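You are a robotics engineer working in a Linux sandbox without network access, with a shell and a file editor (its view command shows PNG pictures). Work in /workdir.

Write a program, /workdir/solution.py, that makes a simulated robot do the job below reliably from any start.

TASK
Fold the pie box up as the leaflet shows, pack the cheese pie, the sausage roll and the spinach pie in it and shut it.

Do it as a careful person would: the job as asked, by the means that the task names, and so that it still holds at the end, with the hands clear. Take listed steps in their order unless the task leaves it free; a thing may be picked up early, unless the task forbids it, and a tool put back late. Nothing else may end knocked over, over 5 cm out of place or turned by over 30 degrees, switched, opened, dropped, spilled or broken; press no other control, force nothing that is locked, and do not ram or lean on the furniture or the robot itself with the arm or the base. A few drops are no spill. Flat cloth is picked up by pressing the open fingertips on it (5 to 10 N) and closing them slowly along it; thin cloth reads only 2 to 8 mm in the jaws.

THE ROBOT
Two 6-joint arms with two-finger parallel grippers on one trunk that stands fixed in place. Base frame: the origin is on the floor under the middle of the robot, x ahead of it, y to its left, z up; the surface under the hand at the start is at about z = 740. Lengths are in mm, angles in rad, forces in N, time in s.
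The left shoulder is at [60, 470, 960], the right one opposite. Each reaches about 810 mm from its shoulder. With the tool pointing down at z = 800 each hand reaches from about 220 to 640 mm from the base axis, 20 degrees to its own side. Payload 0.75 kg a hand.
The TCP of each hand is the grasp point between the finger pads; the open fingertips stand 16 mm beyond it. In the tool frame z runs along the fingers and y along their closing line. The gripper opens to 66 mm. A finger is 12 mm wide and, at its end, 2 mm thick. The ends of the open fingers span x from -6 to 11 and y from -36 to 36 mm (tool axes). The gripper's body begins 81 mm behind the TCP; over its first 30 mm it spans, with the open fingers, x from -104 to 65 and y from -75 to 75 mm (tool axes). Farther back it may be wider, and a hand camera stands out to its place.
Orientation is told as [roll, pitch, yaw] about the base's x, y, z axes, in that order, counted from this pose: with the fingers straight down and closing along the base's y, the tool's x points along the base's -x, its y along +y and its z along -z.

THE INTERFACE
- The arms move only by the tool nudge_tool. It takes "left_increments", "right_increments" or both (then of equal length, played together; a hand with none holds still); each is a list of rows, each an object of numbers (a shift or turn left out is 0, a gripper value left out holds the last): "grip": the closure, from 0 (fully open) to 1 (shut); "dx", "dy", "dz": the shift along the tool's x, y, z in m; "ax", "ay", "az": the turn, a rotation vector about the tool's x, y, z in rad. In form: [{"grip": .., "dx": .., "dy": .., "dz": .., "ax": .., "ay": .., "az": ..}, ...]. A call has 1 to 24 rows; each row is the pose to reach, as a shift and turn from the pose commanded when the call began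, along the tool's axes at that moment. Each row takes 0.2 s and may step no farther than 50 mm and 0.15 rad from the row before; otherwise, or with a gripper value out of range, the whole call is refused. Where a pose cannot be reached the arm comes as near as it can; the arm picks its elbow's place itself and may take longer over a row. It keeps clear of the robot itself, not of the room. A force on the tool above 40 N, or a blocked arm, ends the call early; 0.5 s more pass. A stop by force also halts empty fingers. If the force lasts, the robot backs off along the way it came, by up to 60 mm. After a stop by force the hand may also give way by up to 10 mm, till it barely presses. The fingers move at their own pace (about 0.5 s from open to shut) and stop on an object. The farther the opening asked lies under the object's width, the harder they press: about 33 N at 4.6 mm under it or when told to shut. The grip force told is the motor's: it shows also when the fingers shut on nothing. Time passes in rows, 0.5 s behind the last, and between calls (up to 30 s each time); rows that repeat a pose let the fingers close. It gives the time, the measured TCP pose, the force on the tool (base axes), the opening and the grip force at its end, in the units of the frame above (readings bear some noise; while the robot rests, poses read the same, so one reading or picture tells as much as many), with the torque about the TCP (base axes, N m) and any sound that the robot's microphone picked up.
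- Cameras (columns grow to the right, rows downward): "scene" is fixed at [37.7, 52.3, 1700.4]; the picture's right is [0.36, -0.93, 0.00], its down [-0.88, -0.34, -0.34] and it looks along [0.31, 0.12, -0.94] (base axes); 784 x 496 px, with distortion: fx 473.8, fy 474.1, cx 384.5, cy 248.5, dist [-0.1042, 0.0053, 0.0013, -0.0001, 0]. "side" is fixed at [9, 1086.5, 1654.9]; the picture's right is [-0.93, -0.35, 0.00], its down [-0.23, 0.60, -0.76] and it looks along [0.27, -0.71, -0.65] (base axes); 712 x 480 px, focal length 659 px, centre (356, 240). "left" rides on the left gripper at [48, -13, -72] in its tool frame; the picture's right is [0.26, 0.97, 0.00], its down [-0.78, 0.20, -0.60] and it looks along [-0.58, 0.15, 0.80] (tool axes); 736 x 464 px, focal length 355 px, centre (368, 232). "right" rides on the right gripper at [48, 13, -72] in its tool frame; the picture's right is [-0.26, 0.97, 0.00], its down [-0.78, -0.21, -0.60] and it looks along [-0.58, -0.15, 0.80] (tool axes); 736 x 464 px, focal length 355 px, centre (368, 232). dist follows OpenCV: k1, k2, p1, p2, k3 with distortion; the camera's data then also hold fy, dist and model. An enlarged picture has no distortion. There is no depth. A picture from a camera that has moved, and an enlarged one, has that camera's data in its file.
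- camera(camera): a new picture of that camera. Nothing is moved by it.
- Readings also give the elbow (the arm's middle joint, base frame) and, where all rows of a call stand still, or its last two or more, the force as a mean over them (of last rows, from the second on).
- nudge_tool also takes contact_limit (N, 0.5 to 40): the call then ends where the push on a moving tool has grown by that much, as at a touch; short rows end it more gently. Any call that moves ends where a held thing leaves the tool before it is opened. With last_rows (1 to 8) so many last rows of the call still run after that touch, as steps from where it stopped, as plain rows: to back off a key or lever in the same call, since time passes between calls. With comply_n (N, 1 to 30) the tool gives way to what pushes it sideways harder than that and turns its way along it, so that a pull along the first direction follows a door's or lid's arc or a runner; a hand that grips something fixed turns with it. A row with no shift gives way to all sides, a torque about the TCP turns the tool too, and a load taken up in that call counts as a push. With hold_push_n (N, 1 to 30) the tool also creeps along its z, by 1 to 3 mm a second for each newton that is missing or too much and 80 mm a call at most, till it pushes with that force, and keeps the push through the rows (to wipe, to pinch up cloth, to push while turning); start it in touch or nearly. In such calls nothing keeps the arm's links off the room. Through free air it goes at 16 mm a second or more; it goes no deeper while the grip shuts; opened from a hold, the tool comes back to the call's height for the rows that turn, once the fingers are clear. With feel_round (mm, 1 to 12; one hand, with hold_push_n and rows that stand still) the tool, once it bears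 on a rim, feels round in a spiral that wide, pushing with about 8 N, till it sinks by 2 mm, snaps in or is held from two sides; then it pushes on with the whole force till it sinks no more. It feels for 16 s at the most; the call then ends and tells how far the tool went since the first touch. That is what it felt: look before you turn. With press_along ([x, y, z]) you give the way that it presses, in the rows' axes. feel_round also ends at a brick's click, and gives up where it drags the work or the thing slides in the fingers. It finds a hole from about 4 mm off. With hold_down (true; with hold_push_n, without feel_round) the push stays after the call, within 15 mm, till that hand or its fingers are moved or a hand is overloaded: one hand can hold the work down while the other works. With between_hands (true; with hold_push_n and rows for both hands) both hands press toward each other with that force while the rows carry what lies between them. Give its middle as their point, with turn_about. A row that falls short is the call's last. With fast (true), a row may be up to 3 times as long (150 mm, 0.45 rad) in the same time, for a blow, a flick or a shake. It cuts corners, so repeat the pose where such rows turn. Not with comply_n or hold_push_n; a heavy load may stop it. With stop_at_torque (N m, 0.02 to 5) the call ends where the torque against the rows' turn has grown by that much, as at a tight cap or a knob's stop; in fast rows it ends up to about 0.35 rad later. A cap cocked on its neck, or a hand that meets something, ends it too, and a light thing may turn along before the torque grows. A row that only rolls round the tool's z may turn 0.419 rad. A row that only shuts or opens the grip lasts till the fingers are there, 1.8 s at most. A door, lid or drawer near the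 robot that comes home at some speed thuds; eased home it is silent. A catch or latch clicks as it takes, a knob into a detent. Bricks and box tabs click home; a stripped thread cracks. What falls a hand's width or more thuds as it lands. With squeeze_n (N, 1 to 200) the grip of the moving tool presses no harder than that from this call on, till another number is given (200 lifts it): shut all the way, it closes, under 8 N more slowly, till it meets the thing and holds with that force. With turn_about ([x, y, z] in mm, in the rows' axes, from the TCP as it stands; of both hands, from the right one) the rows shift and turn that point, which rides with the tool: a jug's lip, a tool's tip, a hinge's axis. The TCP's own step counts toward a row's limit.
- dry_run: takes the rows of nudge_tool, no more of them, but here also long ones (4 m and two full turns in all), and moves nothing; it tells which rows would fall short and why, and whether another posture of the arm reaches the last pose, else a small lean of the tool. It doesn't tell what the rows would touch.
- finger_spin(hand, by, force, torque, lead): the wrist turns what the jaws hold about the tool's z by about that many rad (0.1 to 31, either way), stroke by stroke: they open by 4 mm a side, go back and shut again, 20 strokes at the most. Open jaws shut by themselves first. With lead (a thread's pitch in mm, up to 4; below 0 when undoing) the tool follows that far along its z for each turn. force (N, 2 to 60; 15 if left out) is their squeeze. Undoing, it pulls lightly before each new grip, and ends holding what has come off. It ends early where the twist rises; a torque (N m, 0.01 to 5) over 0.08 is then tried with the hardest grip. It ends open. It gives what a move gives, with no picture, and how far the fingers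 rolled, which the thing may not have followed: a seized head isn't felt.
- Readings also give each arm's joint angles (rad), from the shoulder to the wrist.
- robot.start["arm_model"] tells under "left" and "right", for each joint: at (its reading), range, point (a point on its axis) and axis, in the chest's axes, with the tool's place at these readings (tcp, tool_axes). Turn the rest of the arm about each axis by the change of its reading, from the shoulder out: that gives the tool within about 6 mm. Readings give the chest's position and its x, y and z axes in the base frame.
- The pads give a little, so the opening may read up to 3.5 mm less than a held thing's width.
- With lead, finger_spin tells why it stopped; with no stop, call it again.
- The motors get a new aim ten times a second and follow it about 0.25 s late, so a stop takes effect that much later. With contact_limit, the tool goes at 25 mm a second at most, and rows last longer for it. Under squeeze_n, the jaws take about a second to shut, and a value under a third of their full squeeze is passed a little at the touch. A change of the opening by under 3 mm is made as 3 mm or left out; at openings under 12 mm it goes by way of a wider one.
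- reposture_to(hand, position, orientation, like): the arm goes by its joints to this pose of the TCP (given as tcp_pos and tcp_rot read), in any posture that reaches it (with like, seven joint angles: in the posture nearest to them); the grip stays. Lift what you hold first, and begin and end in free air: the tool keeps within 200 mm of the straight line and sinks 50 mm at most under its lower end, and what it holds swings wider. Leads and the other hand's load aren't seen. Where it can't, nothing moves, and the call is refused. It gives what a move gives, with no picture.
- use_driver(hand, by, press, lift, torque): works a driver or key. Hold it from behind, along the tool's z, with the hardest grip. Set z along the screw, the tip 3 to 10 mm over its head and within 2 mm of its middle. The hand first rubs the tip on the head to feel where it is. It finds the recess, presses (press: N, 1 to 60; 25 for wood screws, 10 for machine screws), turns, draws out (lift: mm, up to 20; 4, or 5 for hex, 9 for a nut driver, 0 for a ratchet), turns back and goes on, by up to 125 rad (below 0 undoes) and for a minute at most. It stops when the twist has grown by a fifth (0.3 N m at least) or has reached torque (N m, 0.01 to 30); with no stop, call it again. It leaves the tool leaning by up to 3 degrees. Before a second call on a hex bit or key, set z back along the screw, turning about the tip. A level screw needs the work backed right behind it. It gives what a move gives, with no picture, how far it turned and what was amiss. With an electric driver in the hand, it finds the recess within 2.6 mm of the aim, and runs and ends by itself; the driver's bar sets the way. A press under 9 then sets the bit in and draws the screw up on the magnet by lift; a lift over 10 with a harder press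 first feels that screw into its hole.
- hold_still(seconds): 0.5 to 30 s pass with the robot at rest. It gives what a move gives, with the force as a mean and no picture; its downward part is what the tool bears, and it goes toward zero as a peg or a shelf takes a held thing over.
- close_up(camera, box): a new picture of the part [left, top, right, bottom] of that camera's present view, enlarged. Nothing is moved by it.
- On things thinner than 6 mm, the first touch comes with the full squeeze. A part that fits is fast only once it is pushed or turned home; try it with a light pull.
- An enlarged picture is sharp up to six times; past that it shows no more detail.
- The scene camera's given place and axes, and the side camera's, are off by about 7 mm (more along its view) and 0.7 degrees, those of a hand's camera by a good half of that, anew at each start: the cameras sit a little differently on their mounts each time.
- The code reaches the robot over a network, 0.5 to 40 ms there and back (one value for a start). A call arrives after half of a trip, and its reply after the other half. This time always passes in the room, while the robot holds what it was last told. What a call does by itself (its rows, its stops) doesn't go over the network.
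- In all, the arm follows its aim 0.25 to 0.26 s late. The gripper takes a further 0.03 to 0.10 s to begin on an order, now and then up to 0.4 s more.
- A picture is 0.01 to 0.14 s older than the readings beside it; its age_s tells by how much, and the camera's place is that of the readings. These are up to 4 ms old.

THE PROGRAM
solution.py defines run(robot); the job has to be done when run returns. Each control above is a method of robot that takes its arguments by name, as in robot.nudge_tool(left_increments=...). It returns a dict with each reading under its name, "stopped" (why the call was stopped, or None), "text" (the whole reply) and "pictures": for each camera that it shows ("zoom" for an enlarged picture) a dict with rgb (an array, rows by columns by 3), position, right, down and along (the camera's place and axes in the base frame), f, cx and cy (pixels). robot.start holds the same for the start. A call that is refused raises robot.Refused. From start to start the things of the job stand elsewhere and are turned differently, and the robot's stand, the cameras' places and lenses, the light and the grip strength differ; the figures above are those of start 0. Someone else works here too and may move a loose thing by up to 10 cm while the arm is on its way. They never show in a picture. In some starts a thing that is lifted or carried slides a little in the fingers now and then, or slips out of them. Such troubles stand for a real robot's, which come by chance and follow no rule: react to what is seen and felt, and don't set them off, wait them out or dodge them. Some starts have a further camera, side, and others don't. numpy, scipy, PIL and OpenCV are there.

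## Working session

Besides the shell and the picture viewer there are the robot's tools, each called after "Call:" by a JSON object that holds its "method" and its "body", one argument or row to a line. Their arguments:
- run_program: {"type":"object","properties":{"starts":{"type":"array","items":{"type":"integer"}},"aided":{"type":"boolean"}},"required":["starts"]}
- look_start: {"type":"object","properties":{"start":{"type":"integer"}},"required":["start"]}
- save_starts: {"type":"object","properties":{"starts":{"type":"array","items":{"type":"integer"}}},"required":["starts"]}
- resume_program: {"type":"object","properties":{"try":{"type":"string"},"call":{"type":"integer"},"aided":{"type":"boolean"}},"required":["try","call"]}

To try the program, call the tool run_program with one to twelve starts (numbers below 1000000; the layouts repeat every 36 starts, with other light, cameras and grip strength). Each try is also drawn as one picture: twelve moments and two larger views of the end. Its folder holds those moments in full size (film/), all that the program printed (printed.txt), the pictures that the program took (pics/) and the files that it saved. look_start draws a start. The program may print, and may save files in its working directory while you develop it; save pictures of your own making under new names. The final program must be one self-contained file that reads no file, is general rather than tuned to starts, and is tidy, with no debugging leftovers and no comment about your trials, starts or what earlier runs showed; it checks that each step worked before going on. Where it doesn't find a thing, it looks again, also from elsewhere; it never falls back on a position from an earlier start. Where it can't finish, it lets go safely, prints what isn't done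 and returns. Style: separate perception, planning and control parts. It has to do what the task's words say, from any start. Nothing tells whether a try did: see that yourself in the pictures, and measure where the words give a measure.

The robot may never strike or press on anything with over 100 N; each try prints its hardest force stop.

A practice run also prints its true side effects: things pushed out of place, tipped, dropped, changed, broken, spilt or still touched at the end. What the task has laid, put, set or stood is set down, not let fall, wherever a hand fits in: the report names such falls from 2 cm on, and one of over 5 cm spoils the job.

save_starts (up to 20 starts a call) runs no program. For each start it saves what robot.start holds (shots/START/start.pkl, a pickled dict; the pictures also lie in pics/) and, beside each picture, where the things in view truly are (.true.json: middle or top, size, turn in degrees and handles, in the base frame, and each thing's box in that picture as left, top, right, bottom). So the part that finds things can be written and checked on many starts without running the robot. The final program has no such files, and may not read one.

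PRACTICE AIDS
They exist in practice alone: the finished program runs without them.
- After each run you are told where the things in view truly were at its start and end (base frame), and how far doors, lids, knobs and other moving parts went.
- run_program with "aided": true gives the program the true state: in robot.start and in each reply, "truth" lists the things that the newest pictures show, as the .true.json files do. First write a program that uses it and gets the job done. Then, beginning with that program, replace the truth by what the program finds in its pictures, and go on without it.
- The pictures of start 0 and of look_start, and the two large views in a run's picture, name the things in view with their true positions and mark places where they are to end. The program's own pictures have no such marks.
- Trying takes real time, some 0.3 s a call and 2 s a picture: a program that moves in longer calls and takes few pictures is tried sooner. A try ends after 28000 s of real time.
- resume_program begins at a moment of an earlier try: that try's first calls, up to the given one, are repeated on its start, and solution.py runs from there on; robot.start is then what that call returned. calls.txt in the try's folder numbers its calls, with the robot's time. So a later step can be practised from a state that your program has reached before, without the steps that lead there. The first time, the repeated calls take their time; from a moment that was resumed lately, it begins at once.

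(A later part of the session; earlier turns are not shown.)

```bash
cd /workdir; ls; wc -l src/*.py dev/*.py
```

```text
__pycache__
dev
lg
mk
parts.py
pics
runs
shots
show.py
solution.py
src
start0
t.py
   82 src/a_geo.py
   77 src/c_arm.py
  139 src/e_motion.py
   58 dev/cal1.py
   39 dev/cal2.py
   20 dev/cal3.py
    1 dev/cal_s1.py
   15 dev/e1.py
   10 dev/e2.py
   44 dev/e3.py
   21 dev/kin.py
   83 dev/lib0.py
   16 dev/mont.py
   11 dev/sil.py
   26 dev/stiff.py
   28 dev/vis.py
  111 dev/x0.py
   45 dev/x1.py
  826 total
```

```bash
cd /workdir; cat src/a_geo.py src/c_arm.py src/e_motion.py
```

```text
import cv2
import numpy as np
from scipy.ndimage import map_coordinates
from scipy.optimize import least_squares
from scipy.spatial.transform import Rotation

rad, deg = np.radians, np.degrees

TABLE = 740.0
UP = np.array([0.0, 0.0, 1.0])
HANDS = ("left", "right")
FINGERS_DOWN = np.diag([-1.0, 1.0, -1.0])


def vec(*values):
    return np.array(values, float)


def norm(v):
    return float(np.linalg.norm(v))


def unit(v):
    return np.asarray(v, float) / norm(v)


def cross_matrix(v):
    return np.array([[0.0, -v[2], v[1]], [v[2], 0.0, -v[0]], [-v[1], v[0], 0.0]])


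def turn(v):
    """The rotation matrix of a rotation vector."""
    return cv2.Rodrigues(np.asarray(v, float))[0]


def turn_vector(R):
    return Rotation.from_matrix(R).as_rotvec()


def nearest_rotation(M):
    U, _, V = np.linalg.svd(M)
    return U @ V


def wrap(angle):
    return (angle + np.pi) % (2 * np.pi) - np.pi


class Pose:
    """A rigid frame: rotation R and place p."""

    def __init__(self, p=(0, 0, 0), R=None):
        self.p = np.array(p, float)
        self.R = np.eye(3) if R is None else R

    def __call__(self, points):
        return np.asarray(points, float) @ self.R.T + self.p

    def __matmul__(self, other):
        return Pose(self(other.p), self.R @ other.R)

    def __add__(self, shift):
        return Pose(self.p + shift, self.R)

    def inverse(self):
        return Pose(-self.R.T @ self.p, self.R.T)

    def toward(self, other, share):
        w = turn_vector(other.R @ self.R.T)
        return Pose(self.p + share * (other.p - self.p), turn(share * w) @ self.R)

    def gap(self, other):
        return norm(other.p - self.p), norm(turn_vector(other.R @ self.R.T))


def small_pose(x):
    return Pose(x[:3], turn(x[3:]))


def on_table(x, y, yaw):
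    return Pose((x, y, TABLE), turn((0, 0, yaw)))


JOINTS = [0, 1, 3, 4, 5, 6]


class Arm:
    """Kinematics of one arm. Joint angles are readings, poses are where the tool truly is."""

    def __init__(self, name, start):
        model = start["arm_model"][name]
        chest = Pose(start["chest position"], nearest_rotation(np.array(start["chest axes"]).T))
        self.name = name
        self.zero = np.array(model["at"])[JOINTS]
        self.limits = np.array(model["range"])[JOINTS]
        self.points = chest(np.array(model["point"])[JOINTS])
        self.axes = np.array([chest.R @ unit(a) for a in np.array(model["axis"])[JOINTS]])
        self.tool = chest @ Pose(model["tcp"], nearest_rotation(np.array(model["tool_axes"]).T))
        self.shoulder = self.points[1]
        self.side = np.sign(self.shoulder[1])
        self.offsets = np.zeros(6)
        self.stand = Pose()
        self.mount = Pose()
        self.q = self.zero.copy()

    def chain(self, q):
        """The nominal tool pose with the joints' axes and points."""
        R, t = np.eye(3), np.zeros(3)
        axes, points = np.empty((6, 3)), np.empty((6, 3))
        for i in range(6):
            axes[i], points[i] = R @ self.axes[i], R @ self.points[i] + t
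            R = R @ turn(self.axes[i] * (q[i] - self.zero[i]))
            t = points[i] - R @ self.points[i]
        return Pose(t, R) @ self.tool, axes, points

    def nominal(self, q):
        return self.chain(q)[0]

    def pose(self, q=None):
        return self.stand @ self.nominal((self.q if q is None else q) + self.offsets)

    def solve(self, pose, seed=None):
        """Joint readings that bring the tool to the pose, or None."""
        goal = self.stand.inverse() @ pose
        q = (self.q if seed is None else seed) + self.offsets
        low, high = self.limits.T + self.offsets
        for _ in range(40):
            now, axes, points = self.chain(q)
            error = np.r_[goal.p - now.p, 200 * turn_vector(goal.R @ now.R.T)]
            if norm(error) < 0.05:
                return q - self.offsets
            J = np.vstack([np.cross(axes, now.p - points).T, 200 * axes.T])
            step = np.linalg.solve(J.T @ J + 9 * np.eye(6), J.T @ error)
            q = np.clip(q + step * min(1.0, 0.4 / np.abs(step).max()), low, high)
        return None

    def posture(self, pose):
        """Joint readings for the pose with the elbow up and the wrist not flipped, or None."""
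        wrist = pose.p - 200 * pose.R[:, 2] - self.shoulder
        if norm(wrist) > 606:
            return None
        q = vec(np.arctan2(wrist[1], wrist[0]) * self.axes[0, 2], 0.3, 1.5, 0, 1.2, 0)
        now = self.nominal(q)
        tilted = turn(np.cross(now.R[:, 2], pose.R[:, 2])) @ now.R
        roll = turn_vector(tilted.T @ pose.R)[2] * np.sign(self.axes[5] @ self.tool.R[:, 2])
        for guess in (roll, roll - np.sign(roll) * 2 * np.pi):
            q[5] = np.clip(guess, -2.8, 2.8)
            found = self.solve(pose, q)
            if found is not None and found[4] > 0:
                return found
        return None

    def ease(self, q):
        """How far, in rad, the posture is from joint limits and singular postures."""
        if q is None:
            return -1.0
        low, high = self.limits.T
        return min((q - low).min(), (high - q).min(), q[4] - 0.1, q[2] - 0.3)


class Trouble(Exception):
    """A step that did not go as planned."""


class Motion:
    """Moves the arms along paths of true tool poses and keeps track of what they were last told."""

    def __init__(self, robot):
        self.robot = robot
        self.arms = {h: Arm(h, robot.start) for h in HANDS}
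        self.read(robot.start)
        self.aim = {h: self.reading(h) for h in HANDS}

    def read(self, reply):
        self.reply = reply
        for hand, arm in self.arms.items():
            arm.q = np.array(reply[hand + "_joint angles"])[JOINTS]
        return reply

    def reading(self, hand):
        R = Rotation.from_euler("xyz", self.reply[hand + "_tcp_rot"]).as_matrix() @ FINGERS_DOWN
        return Pose(self.reply[hand + "_tcp_pos"], R)

    def pose(self, hand):
        return self.arms[hand].pose()

    def aimed_pose(self, hand):
        """The true pose that the present command stands for."""
        arm = self.arms[hand]
        return self.aim[hand] @ arm.nominal(arm.q).inverse() @ arm.pose()

    def force(self, hand):
        return np.array(self.reply[hand + "_contact_force"], float)

    def width(self, hand):
        return self.reply[hand + "_width"]

    def postures(self, hand, poses):
        arm, result = self.arms[hand], []
        for pose in poses:
            q = arm.solve(pose, result[-1] if result else None)
            if q is None:
                raise Trouble("the %s hand cannot reach %s" % (hand, np.round(pose.p)))
            result.append(q)
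        return result

    def play(self, rows, grip=None, press=None, **options):
        """Plays rows of joint postures, {hand: [q]}; tells why the call was stopped, if it was."""
        count = max(len(r) for r in rows.values())
        for first in range(0, count, 24):
            request, played = {}, {}
            for hand, postures in rows.items():
                steps = range(first, min(first + 24, count))
                played[hand] = [self.arms[hand].nominal(postures[min(i, len(postures) - 1)]) for i in steps]
                played[hand] = self.within_steps(self.aim[hand], played[hand])
                request[hand + "_increments"] = [self.row(hand, p, (grip or {}).get(hand)) for p in played[hand]]
            if press is not None:
                (hand,) = rows
                options["press_along"] = (self.aim[hand].R.T @ press).tolist()
            reply = self.read(self.robot.nudge_tool(**request, **options))
            self.follow(played, press)
            if reply["stopped"]:
                return reply["stopped"]
        return None

    def follow(self, played, press):
        """Works out where the last call has left the commands."""
        stop = self.reply["stopped"]
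        gentle = stop and "contact limit" in stop.replace("_", " ")
        for hand in HANDS:
            now = self.reading(hand)
            if (stop and not gentle) or hand + " hand out of reach" in self.reply["text"]:
                self.aim[hand] = now
            elif hand in played:
                aim = played[hand][-1]
                if gentle:
                    marks = [self.aim[hand]] + played[hand]
                    between = [a.toward(b, s) for a, b in zip(marks, marks[1:]) for s in np.linspace(0, 1, 9)]
                    aim = min(between, key=lambda pose: norm(pose.p - now.p))
                if press is not None:
                    aim = aim + press * ((now.p - aim.p) @ press)
                self.aim[hand] = aim

    @staticmethod
    def within_steps(start, poses):
        result = []
        for pose in poses:
            shift, angle = start.gap(pose)
            start = start.toward(pose, min(1.0, 49 / max(shift, 1e-9), 0.147 / max(angle, 1e-9)))
            result.append(start)
        return result

    def row(self, hand, pose, grip):
        step = self.aim[hand].inverse() @ pose
        values = np.r_[step.p / 1000, turn_vector(step.R)]
        row = {key: float(v) for key, v in zip(("dx", "dy", "dz", "ax", "ay", "az"), values)}
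        if grip is not None:
            row["grip"] = float(grip)
        return row

    def line(self, hand, *poses, step=30.0, rest=0):
        """Postures along straight lines from the present aim through the poses."""
        path, start = [], self.aimed_pose(hand)
        for pose in poses:
            shift, angle = start.gap(pose)
            count = max(1, int(np.ceil(max(shift / step, angle / 0.12))))
            path += [start.toward(pose, (i + 1) / count) for i in range(count)]
            start = pose
        return self.postures(hand, path + [start] * rest)

    def swing(self, hand, *goals):
        """Postures along straight lines in joint space."""
        arm, path = self.arms[hand], []
        start = arm.q
        for goal in goals:
            marks = [arm.nominal(start + (goal - start) * s) for s in np.linspace(0, 1, 13)]
            gaps = np.array([a.gap(b) for a, b in zip(marks, marks[1:])])
            effort = np.r_[0, np.cumsum(np.maximum(gaps[:, 0] / 42, gaps[:, 1] / 0.13) + 1e-6)]
            count = int(np.ceil(effort[-1]))
            shares = np.interp(np.linspace(0, effort[-1], count + 1)[1:], effort, np.linspace(0, 1, 13))
            path += [start + (goal - start) * s for s in shares]
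            start = goal
        return path

    def move(self, hand, *poses, step=30.0, rest=0, grip=None, **options):
        return self.play({hand: self.line(hand, *poses, step=step, rest=rest)}, {hand: grip}, **options)

    def settle(self, hand, pose, within=1.5, tries=3):
        """Corrects the command until the tool rests at the pose."""
        for _ in range(tries):
            error = pose.p - self.pose(hand).p
            if norm(error) < within:
                break
            self.move(hand, self.aimed_pose(hand) + error)

    def wait(self, seconds):
        self.read(self.robot.hold_still(seconds=seconds))
```

```bash
cd /workdir; cat dev/x0.py dev/x1.py dev/e2.py dev/e3.py; cat mk lg
```

```text
# ---------------------------------------------------------------- dev helpers
import pickle, time
np.set_printoptions(precision=1, suppress=True, linewidth=200)
_LOG=open('log.txt','w')
def log(*a):
    _LOG.write(' '.join(str(x) for x in a)+'\n'); _LOG.flush()
SH={'front wall':'FW','back wall':'BW','left front ear':'LFE','right front ear':'RFE','left back ear':'LBE','right back ear':'RBE','left outer wall':'LO','right outer wall':'RO','left wall top':'LT','right wall top':'RT','left inner wall':'LI','right inner wall':'RI','lid':'LID','left lid wing':'LW','right lid wing':'RW','tuck flap':'TK'}
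def tr(r):
    o=[]
    for t in r.get('truth',[]):
        n=t['name']
        if n=='pie box': o.insert(0,'box%s y%d t%d'%([int(v) for v in t['centre']],t['yaw'],t['tilt']))
        elif n.startswith('pie box') and 'now' in t and abs(t['now'])>0.5: o.append('%s=%d'%(SH.get(n[8:],n[8:]),t['now']))
    return ' '.join(o[:1]+sorted(o[1:]))
_B=[None]
def truebox(m):
    t=[t for t in m.reply['truth'] if t['name']=='pie box']
    if t: _B[0]=on_table(*t[0]['centre'][:2],rad(t[0]['yaw']))
    return _B[0]
def sh(m,h,tag='',off=(2,0,16)):
    B=truebox(m); p=m.pose(h); a=m.aimed_pose(h); snd=[l for l in m.reply['text'].split('\n') if any(k in l for k in('sound','click','reach','clear','heard'))]
    log('%s t%.0f %s tip%s lag%s F%s w%.0f'%(tag,m.reply['time_s'],h[0],B.inverse()(p(off)),B.R.T@(p.p-a.p),B.R.T@m.force(h),m.width(h)),tr(m.reply),(m.reply['stopped'] or '')[:60],*snd)
_CAM={}
def cam(m,c):
    if c not in _CAM: _CAM[c]=m.robot.start['pictures'].get(c) or m.robot.camera(camera=c)['pictures'][c]
    return _CAM[c]
def zoom(m,c,P,half):
    d=cam(m,c)
    R=np.array([d['right'],d['down'],d['along']]); q=R@(np.array(P)-d['position']); H,W=d['rgb'].shape[:2]
    x=d['f']*q[0]/q[2]+d['cx']; y=d['f']*q[1]/q[2]+d['cy']; h=min(d['f']*half/q[2],H/2-1,W/3-1)
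    x=np.clip(x,1.5*h,W-1.5*h); y=np.clip(y,h,H-h)
    return m.robot.close_up(camera=c,box=[int(x-h*1.5),int(y-h),int(x+h*1.5),int(y+h)])
def shot(m,cam='side',at=(0,0,50),half=170): return zoom(m,cam,truebox(m)(at),half)
def tool(B,tip,lean,tilt,spin=0.0,off=(2,0,16)):
    """tool in box frame; lean = azimuth (deg) toward which the top leans"""
    l=vec(np.cos(rad(lean)),np.sin(rad(lean)),0); z=-l*np.sin(rad(tilt))-UP*np.cos(rad(tilt)); y=l*np.cos(rad(tilt))-UP*np.sin(rad(tilt))
    R=np.stack([np.cross(y,z),y,z],1)@turn((0,0,rad(spin)))
    return B@Pose(np.array(tip,float)-R@np.array(off,float),R)
half=[(0,-111.5),(5.3,-112.9),(8.7,-116.2),(11,-122.7),(88.5,-122.7),(89.5,-120.8),(118,-119),(143,-105),(143,-64.7),(139,-60),(155.5,-59.4),(155.6,-56.3),(222.3,-53.3),(222.5,-43),(224,-41),(224,-21),(222.5,-19),(222.5,19),(224,21),(224,41),(222.5,43),(222.3,53.3),(155.6,56.3),(155.5,59.4),(139,60),(143,64.8),(143,105),(118,119),(89.5,121),(88,123),(83.5,123.3),(83.7,124.5),(91.7,125.8),(101.3,130),(111.7,137.6),(120,146.3),(128,156.3),(138.1,172),(138.1,212.4),(83.5,232),(83,236.8),(78.7,237),(78.7,273),(76.4,282.5),(71,289.2),(65,293.5),(56.5,295),(0,295)]
OUT=np.array(half+[(-u,v) for u,v in half[::-1]],float)
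def _samp(O,step=4):
    P=[];N=[]
    for a,b in zip(O,np.roll(O,-1,0)):
        L=np.linalg.norm(b-a)
        if L<4: continue
        n=max(1,int(L/step)); t=(b-a)/L
        for k in range(n): P.append(a+(b-a)*(k+.5)/n); N.append([t[1],-t[0]])
    return np.array(P),np.array(N)
def pnp(d,Bx):
    P,N=_samp(OUT); NO=len(P); mc=map_coordinates
    for su in(1,-1):
        for sv in(1,-1):
            S=np.array([(84.6,18.7),(88.1,18.7),(88.1,43.2),(84.6,43.2)])*[su,sv]
            p,n=_samp(S[::-1] if su*sv>0 else S,3); P=np.vstack([P,p]); N=np.vstack([N,n])
    im=cv2.GaussianBlur(d['rgb'].astype(np.float32),(0,0),0.8); s=im.sum(2)+3
    ch=(im[...,0]-im[...,2])/s; dark=cv2.dilate((s<0.55*np.percentile(s,75)).astype(np.uint8),np.ones((5,5),np.uint8)); dark=cv2.morphologyEx(dark,cv2.MORPH_OPEN,np.ones((13,13),np.uint8))
    R0=nearest_rotation(np.array([d['right'],d['down'],d['along']])); t0=np.array(d['position']); B=Bx.R
    X=Bx(np.c_[P,np.full(len(P),1.5)]); X2=X+np.c_[N,np.zeros(len(N))]@B.T; T=np.c_[-N[:,1],N[:,0],np.zeros(len(N))]@B.T
    def pr(x,X):
        q=(X-t0-x[:3])@(R0@turn(x[3:]/200).T).T; return q[:,:2]/np.maximum(q[:,2:],1)*d['f']+[d['cx'],d['cy']]-0.5
    x=np.zeros(6)
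    for rng in(45,35,25,18,12,8,5,4,3,3):
        p=pr(x,X); t=pr(x,X+T)-p; t/=np.linalg.norm(t,axis=1)[:,None]+1e-9; n=np.c_[t[:,1],-t[:,0]]; n*=np.sign(((pr(x,X2)-p)*n).sum(1))[:,None]
        k=np.arange(-rng-2,rng+2.1,0.5); q=p[:,None]+k[None,:,None]*n[:,None]
        pro=mc(ch,[q[...,1],q[...,0]],order=1,cval=np.nan); dk=mc(dark,[q[...,1],q[...,0]],order=0,cval=1)
        g=pro[:,:-4]-pro[:,4:]; g[~np.isfinite(g)|(dk[:,:-4]+dk[:,4:]>0)]=0
        g=g*np.exp(-0.5*(k[2:-2]/rng)**2)
        j=g.argmax(1); ok=(g.max(1)>0.02)&(j>0)&(j<g.shape[1]-1)&(dk[:,dk.shape[1]//2]==0)
        if rng>12: ok[NO:]=False
        jj=np.clip(j,1,g.shape[1]-2); i=np.arange(len(j)); a,b,c=g[i,jj-1],g[i,jj],g[i,jj+1]
        off=k[2:-2][jj]+0.25*(a-c)/np.minimum(a-2*b+c,-1e-9); tg=p+off[:,None]*n
        f=lambda x:np.r_[((pr(x,X[ok])-tg[ok])*n[ok]).sum(1),x/15*max(1,rng/6)*0.3]
        r=least_squares(f,x,loss='cauchy',f_scale=max(0.5,rng/6)); x=r.x
    C=np.linalg.inv(r.jac.T@r.jac)*0.25
    return Pose(t0,R0.T),Pose(t0+x[:3],turn(x[3:]/200)@R0.T),C,ok.sum(),np.median(np.abs(r.fun[:-6]))
def fit_arm(arm,obs):
    S=np.r_[rad([.4,.4,.4,2,2,2]),3,3,3,[.007]*3,2,2,2,[.007]*3]; piv=Pose(arm.shoulder)
    def put(x):
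        x=x*S; arm.offsets=x[:6]; arm.mount=small_pose(x[6:12]); arm.stand=piv@small_pose(x[12:])@piv.inverse()
    def res(x):
        put(x); o=[x]
        for q,rel,true,C in obs:
            c=arm.pose(q)@rel@arm.mount; e=np.r_[true.p-c.p,200*turn_vector(true.R@c.R.T)]
            o.append(np.linalg.solve(np.linalg.cholesky(C+np.eye(6)*0.9**2),e))
        return np.concatenate(o)
    r=least_squares(res,np.zeros(18)); put(r.x); return r
def save_cal(m): return {h:(a.offsets.tolist(),[a.mount.p.tolist(),turn_vector(a.mount.R).tolist()],[a.stand.p.tolist(),turn_vector(a.stand.R).tolist()]) for h,a in m.arms.items()}
def load_cal(m,c):
    for h,a in m.arms.items(): a.offsets=np.array(c[h][0]); a.mount=Pose(c[h][1][0],turn(c[h][1][1])); a.stand=Pose(c[h][2][0],turn(c[h][2][1]))
def parkq(m,h):
    a=m.arms[h]; return a.posture(Pose((330,a.side*430,1020),FINGERS_DOWN))
def park(m,*hs,grip=None): m.play({h:m.swing(h,parkq(m,h)) for h in hs},{h:grip for h in hs})
def calibrate(m):
    B=truebox(m); I=Pose()
    for h in HANDS:
        arm=m.arms[h]; obs=[]; C0=B((0,50,0)); az=deg(np.arctan2(*(arm.shoulder-C0)[1::-1]))
        for spin,dl,tilt in((-190,35,25),(-140,-40,35),(-90,0,5),(-60,45,35),(0,-30,20),(50,10,35)):
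            best=None
            for back in range(0,300,20):
                T=tool(I,(0,0,0),az+dl,tilt,spin); al=T.R@unit((-0.35,0,0.93))
                c=C0+al/al[2]*230+unit((arm.shoulder-C0)*[1,1,0])*back
                T=Pose(c-T.R@vec(48,0,-72),T.R); q=arm.posture(T)
                if arm.ease(q)>0.1 and 250<T.p[0]<520: best=q; break
            if best is None: log('no pose',h,spin); continue
            m.play({h:m.swing(h,best)+[best]},{h:0}); d=m.robot.camera(camera=h)['pictures'][h]
            c0,c,C,n,med=pnp(d,B); log(h,spin,back,best,n,'%.2f'%med,'lag',m.reading(h).p-m.aim[h].p)
            if n>50 and med<0.5: obs.append((arm.q.copy(),arm.nominal(arm.q).inverse()@c0,c,C))
        r=fit_arm(arm,obs); log(h,'off',deg(arm.offsets),'mount',arm.mount.p,'rms %.2f'%np.sqrt(np.mean(r.fun[18:]**2)))
        park(m,h)
    log('CAL=',save_cal(m))
def pick_spin(m,h,f,spins):
    a=m.arms[h]; return max(spins,key=lambda s:min(0.5,a.ease(a.posture(f(s))))-0.02*abs((a.posture(f(s)) if a.posture(f(s)) is not None else a.q)[5]-a.q[5]))
def goto(m,h,T,via=(),grip=None):
    a=m.arms[h]; qs=[a.posture(P) for P in list(via)+[T]]
    if any(q is None for q in qs): raise Trouble('unreachable %s'%T.p)
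    return m.play({h:m.swing(h,*qs)},{h:grip})
def touch(m,h,depth=30,lim=2.5):
    r=m.move(h,m.aimed_pose(h)+vec(0,0,-depth),step=4,contact_limit=lim); return r
def press(m,h,F=10,rows=5): return m.move(h,m.aimed_pose(h),rest=rows,hold_push_n=F,press=-UP,hold_down=True)
def lift(m,h,d,**k): return m.move(h,m.aimed_pose(h)+np.array(d,float),**k)
def drag(m,h,vias,at=(0,0),spin=None,F=8):
    B=truebox(m); f=lambda s,B=B,w=15: tool(B,(*at,w),0,0,s)
    if spin is None:
        a=m.arms[h]; spin=max((0,180),key=lambda s:min(a.ease(a.posture(f(s,V))) for V in [B]+vias)-(abs(a.posture(f(s))[5]-a.posture(f(s,vias[-1]))[5])>3.3)*9)
    goto(m,h,f(spin),[f(spin,B,150)],0); m.settle(h,f(spin)); log(touch(m,h)); sh(m,h,'touch'); press(m,h,F)
    w=B.inverse()(m.aimed_pose(h)((2,0,16)))[2]
    m.move(h,*[f(spin,V,w) for V in vias],step=12,rest=2,hold_push_n=F,press=-UP); sh(m,h,'dragged')
    m.move(h,m.pose(h)+vec(0,0,-1)); lift(m,h,(0,0,40)); sh(m,h,'off')
def hold_at(m,h,at,lean,tilt,spins=(90,-90),F=10,high=True,grip=0):
    B=truebox(m); f=lambda s,w=15: tool(B,(*at,w),lean,tilt,s); s=pick_spin(m,h,f,spins)
    goto(m,h,f(s),[f(s,120)] if high else [],grip); m.settle(h,f(s)); touch(m,h); sh(m,h,'h-touch'); press(m,h,F); sh(m,h,'hold')
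def scoop(m,h,edge,lean,tilt,L,upto,over=14,spins=(0,180),gap=12,curl=None):
    """edge: (u,v) on the flap's free edge; lean: outward azimuth; L: hinge to edge"""
    B=truebox(m); o=vec(np.cos(rad(lean)),np.sin(rad(lean)),0); E=vec(*edge,0)
    of=lambda s:(2,34 if s==0 else -34,16)
    f=lambda s,d=gap,w=12: tool(B,E+o*d+UP*w,lean,tilt,s,of(s)); s=pick_spin(m,h,f,spins)
    goto(m,h,f(s),[f(s,gap+10,120)],0); m.settle(h,f(s)); touch(m,h); sh(m,h,'s-touch',of(s))
    w0=B.inverse()(m.aimed_pose(h)(of(s)))[2]
    m.move(h,f(s,-over,w0),step=2.5,rest=1,hold_push_n=2,press=-UP); sh(m,h,'slid',of(s))
    w0=B.inverse()(m.pose(h)(of(s)))[2]; r=L-over*0.7
    for a0,a1 in zip(upto,upto[1:]):
        P=[f(s,r*np.cos(a)-L,w0+L*np.sin(a)*(1-0.3*a)) for a in rad(np.linspace(a0,a1,9)[1:])]
        m.move(h,*P); sh(m,h,'arc%d'%a1,of(s))
    return s
def sweep(m,h,hinge,lean,tilt,r,angles,spins=(0,180),via=True,az=None):
    B=truebox(m); o=vec(np.cos(rad(lean)),np.sin(rad(lean)),0); H=vec(*hinge,1); az=lean if az is None else az
    def f(s,a,r=r): a=rad(a); return tool(B,H+o*(r*np.cos(a)+3*np.sin(a))+UP*(r*np.sin(a)-3*np.cos(a)),az,tilt,s)
    s=pick_spin(m,h,lambda s:f(s,90),spins)
    if via:
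        T=f(s,angles[0])+B.R@o*45; goto(m,h,T,[T+vec(0,0,70)+B.R@o*20],1); m.settle(h,T); m.move(h,f(s,angles[0]),step=10); sh(m,h,'in')
    for a0,a1 in zip(angles,angles[1:]):
        m.move(h,*[f(s,a) for a in np.linspace(a0,a1,2+int(abs(a1-a0)/8))[1:]]); sh(m,h,'sw%d'%a1)
def repost(m,h,q):
    t=m.arms[h].nominal(q); e=Rotation.from_matrix(t.R@FINGERS_DOWN).as_euler('xyz')
    m.read(m.robot.reposture_to(hand=h,position=t.p.tolist(),orientation=e.tolist())); m.aim[h]=t
def run(robot):
    m=Motion(robot); load_cal(m,CAL); robot.camera(camera='scene'); m.wait(0.5)
    B=truebox(m)
    drag(m,'left',[on_table(350,200,rad(-80)),on_table(360,200,rad(-20)),on_table(365,150,rad(5))])
    hold_at(m,'left',(0,42),90,25,high=False); shot(m)
    scoop(m,'right',(-30,-122.7),-90,30,64,[0,15,45,80]); shot(m); shot(m,'scene')
    lift(m,'right',truebox(m).R@vec(0,-70,30)); sh(m,'right','back')
    sweep(m,'right',(-30,-58.5),-90,45,42,[20,60,100,140,155]); shot(m); shot(m,'scene')
    touch(m,'right',15,4); sh(m,'right','limit'); press(m,'right',8); sh(m,'right','pressed')
    m.move('left',m.pose('left')+vec(0,0,60)); sh(m,'left','off'); shot(m)
def run(robot):
    m=Motion(robot); load_cal(m,CAL); robot.camera(camera='scene'); m.wait(0.5); REC=[]
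    def rec(h): REC.append((h,m.aim[h].p,m.aim[h].R,{k:v for k,v in m.reply.items() if k not in('truth','pictures')}))
    for h in HANDS: repost(m,h,parkq(m,h)); rec(h)
    rng=np.random.default_rng(1); I=on_table(0,0,0)
    for k in range(14):
        rows={}
        for h in HANDS:
            a=m.arms[h]; q=None
            while a.ease(q)<0.1: q=a.posture(tool(I,(rng.uniform(300,480),a.side*rng.uniform(170,450),rng.uniform(110,200)),a.side*rng.uniform(60,150),rng.uniform(0,40),rng.uniform(0,360))); q=q if q is not None and abs(q[5]-a.q[5])<1.2 else None
            rows[h]=m.swing(h,q)+[q]*2
        m.play(rows,{h:1 for h in HANDS}); rec('left'); rec('right')
    for tilt in(0,35):
        T=tool(I,(380,520,10),90,tilt,0); goto(m,'left',T,[T+vec(0,0,100)])
        for d in(-11,-3,-3,3,3,4,10):
            m.move('left',m.aimed_pose('left')+vec(0,0,d),rest=2); rec('left'); sh(m,'left','p')
        lift(m,'left',(0,0,100))
    pickle.dump((robot.start['arm_model'],REC),open('rec.pkl','wb'))
    for hd in(False,True):
        T=tool(I,(380,520,10),90,0,0); goto(m,'left',T); m.move('left',m.aimed_pose('left'),rest=7,hold_push_n=8,press=-UP,**({'hold_down':True} if hd else {})); sh(m,'left','push'); log(m.reply['text'].split('chest axes')[0][-330:])
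        m.wait(1); sh(m,'left','wait'); lift(m,'left',(0,0,0)); sh(m,'left','0'); lift(m,'left',(0,0,30)); sh(m,'left','30'); repost(m,'left',m.arms['left'].posture(T+vec(0,0,60)))
    lift(m,'left',(0,0,60))
    P=vec(420,250,850)
    for yaw,g in((70,0),(160,0),(160,1)):
        v=unit(P-cam(m,'side')['position'])
        z=unit(-UP+v*(v@UP)); x=unit(np.cross(z,v)); R=np.stack([x,np.cross(z,x),z],1)@turn((0,0,rad(yaw-70)))
        q=m.arms['left'].posture(Pose(P,R)); log(q)
        if q is None: continue
        m.play({'left':m.swing('left',q)+[q]*3},{'left':g}); r=zoom(m,'side',P-z*60,120)
        pickle.dump((m.pose('left').p,m.pose('left').R,r['pictures']['zoom']),open('sil%d_%d.pkl'%(yaw,g),'wb'))
    pickle.dump((robot.start['arm_model'],REC),open('rec.pkl','wb'))
    lift(m,'left',(0,0,60))
    # two-handed turn
    B=truebox(m); at={'left':(-20,200),'right':(40,-90)}; vias=[on_table(350,200,rad(-80)),on_table(360,200,rad(-20)),on_table(365,150,rad(5))]
    def T(h,V,w): return tool(I,V((*at[h],w))-vec(0,0,TABLE),m.arms[h].side*110,30,90 if h=='left' else 90)
    for h in HANDS: goto(m,h,T(h,B,12),[T(h,B,120)],1); m.settle(h,T(h,B,12)); sh(m,h,'above')
    pa=(m.aim['left'].R.T@-UP).tolist()
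    m.play({h:[m.arms[h].solve(m.aimed_pose(h))]*8 for h in HANDS},hold_push_n=6,press_along=pa)
    for h in HANDS: sh(m,h,'down')
    for V in vias:
        n=16; w={h:m.aimed_pose(h)((2,0,16))[2]-TABLE for h in HANDS}
        m.play({h:m.postures(h,[T(h,B.toward(V,(i+1)/n),w[h]) for i in range(n)]) for h in HANDS},hold_push_n=6,press_along=pa); B=V
        for h in HANDS: sh(m,h,'drag')
    shot(m,'scene',half=300)
#!/bin/bash
cat src/a_geo.py src/c_arm.py src/e_motion.py dev/x0.py "$@" > solution.py; python3 -m py_compile solution.py
#!/bin/bash
d=$(ls -d runs/[0-9]* | tail -1); echo $d; cut -c1-${W:-230} $d/log.txt | tail -${1:-60}
python3 dev/mont.py $((10#${d:5:3})) ${2:-3} ${3:-520} 0.75 ${4:-0:} | cut -c1-10 >/dev/null
```

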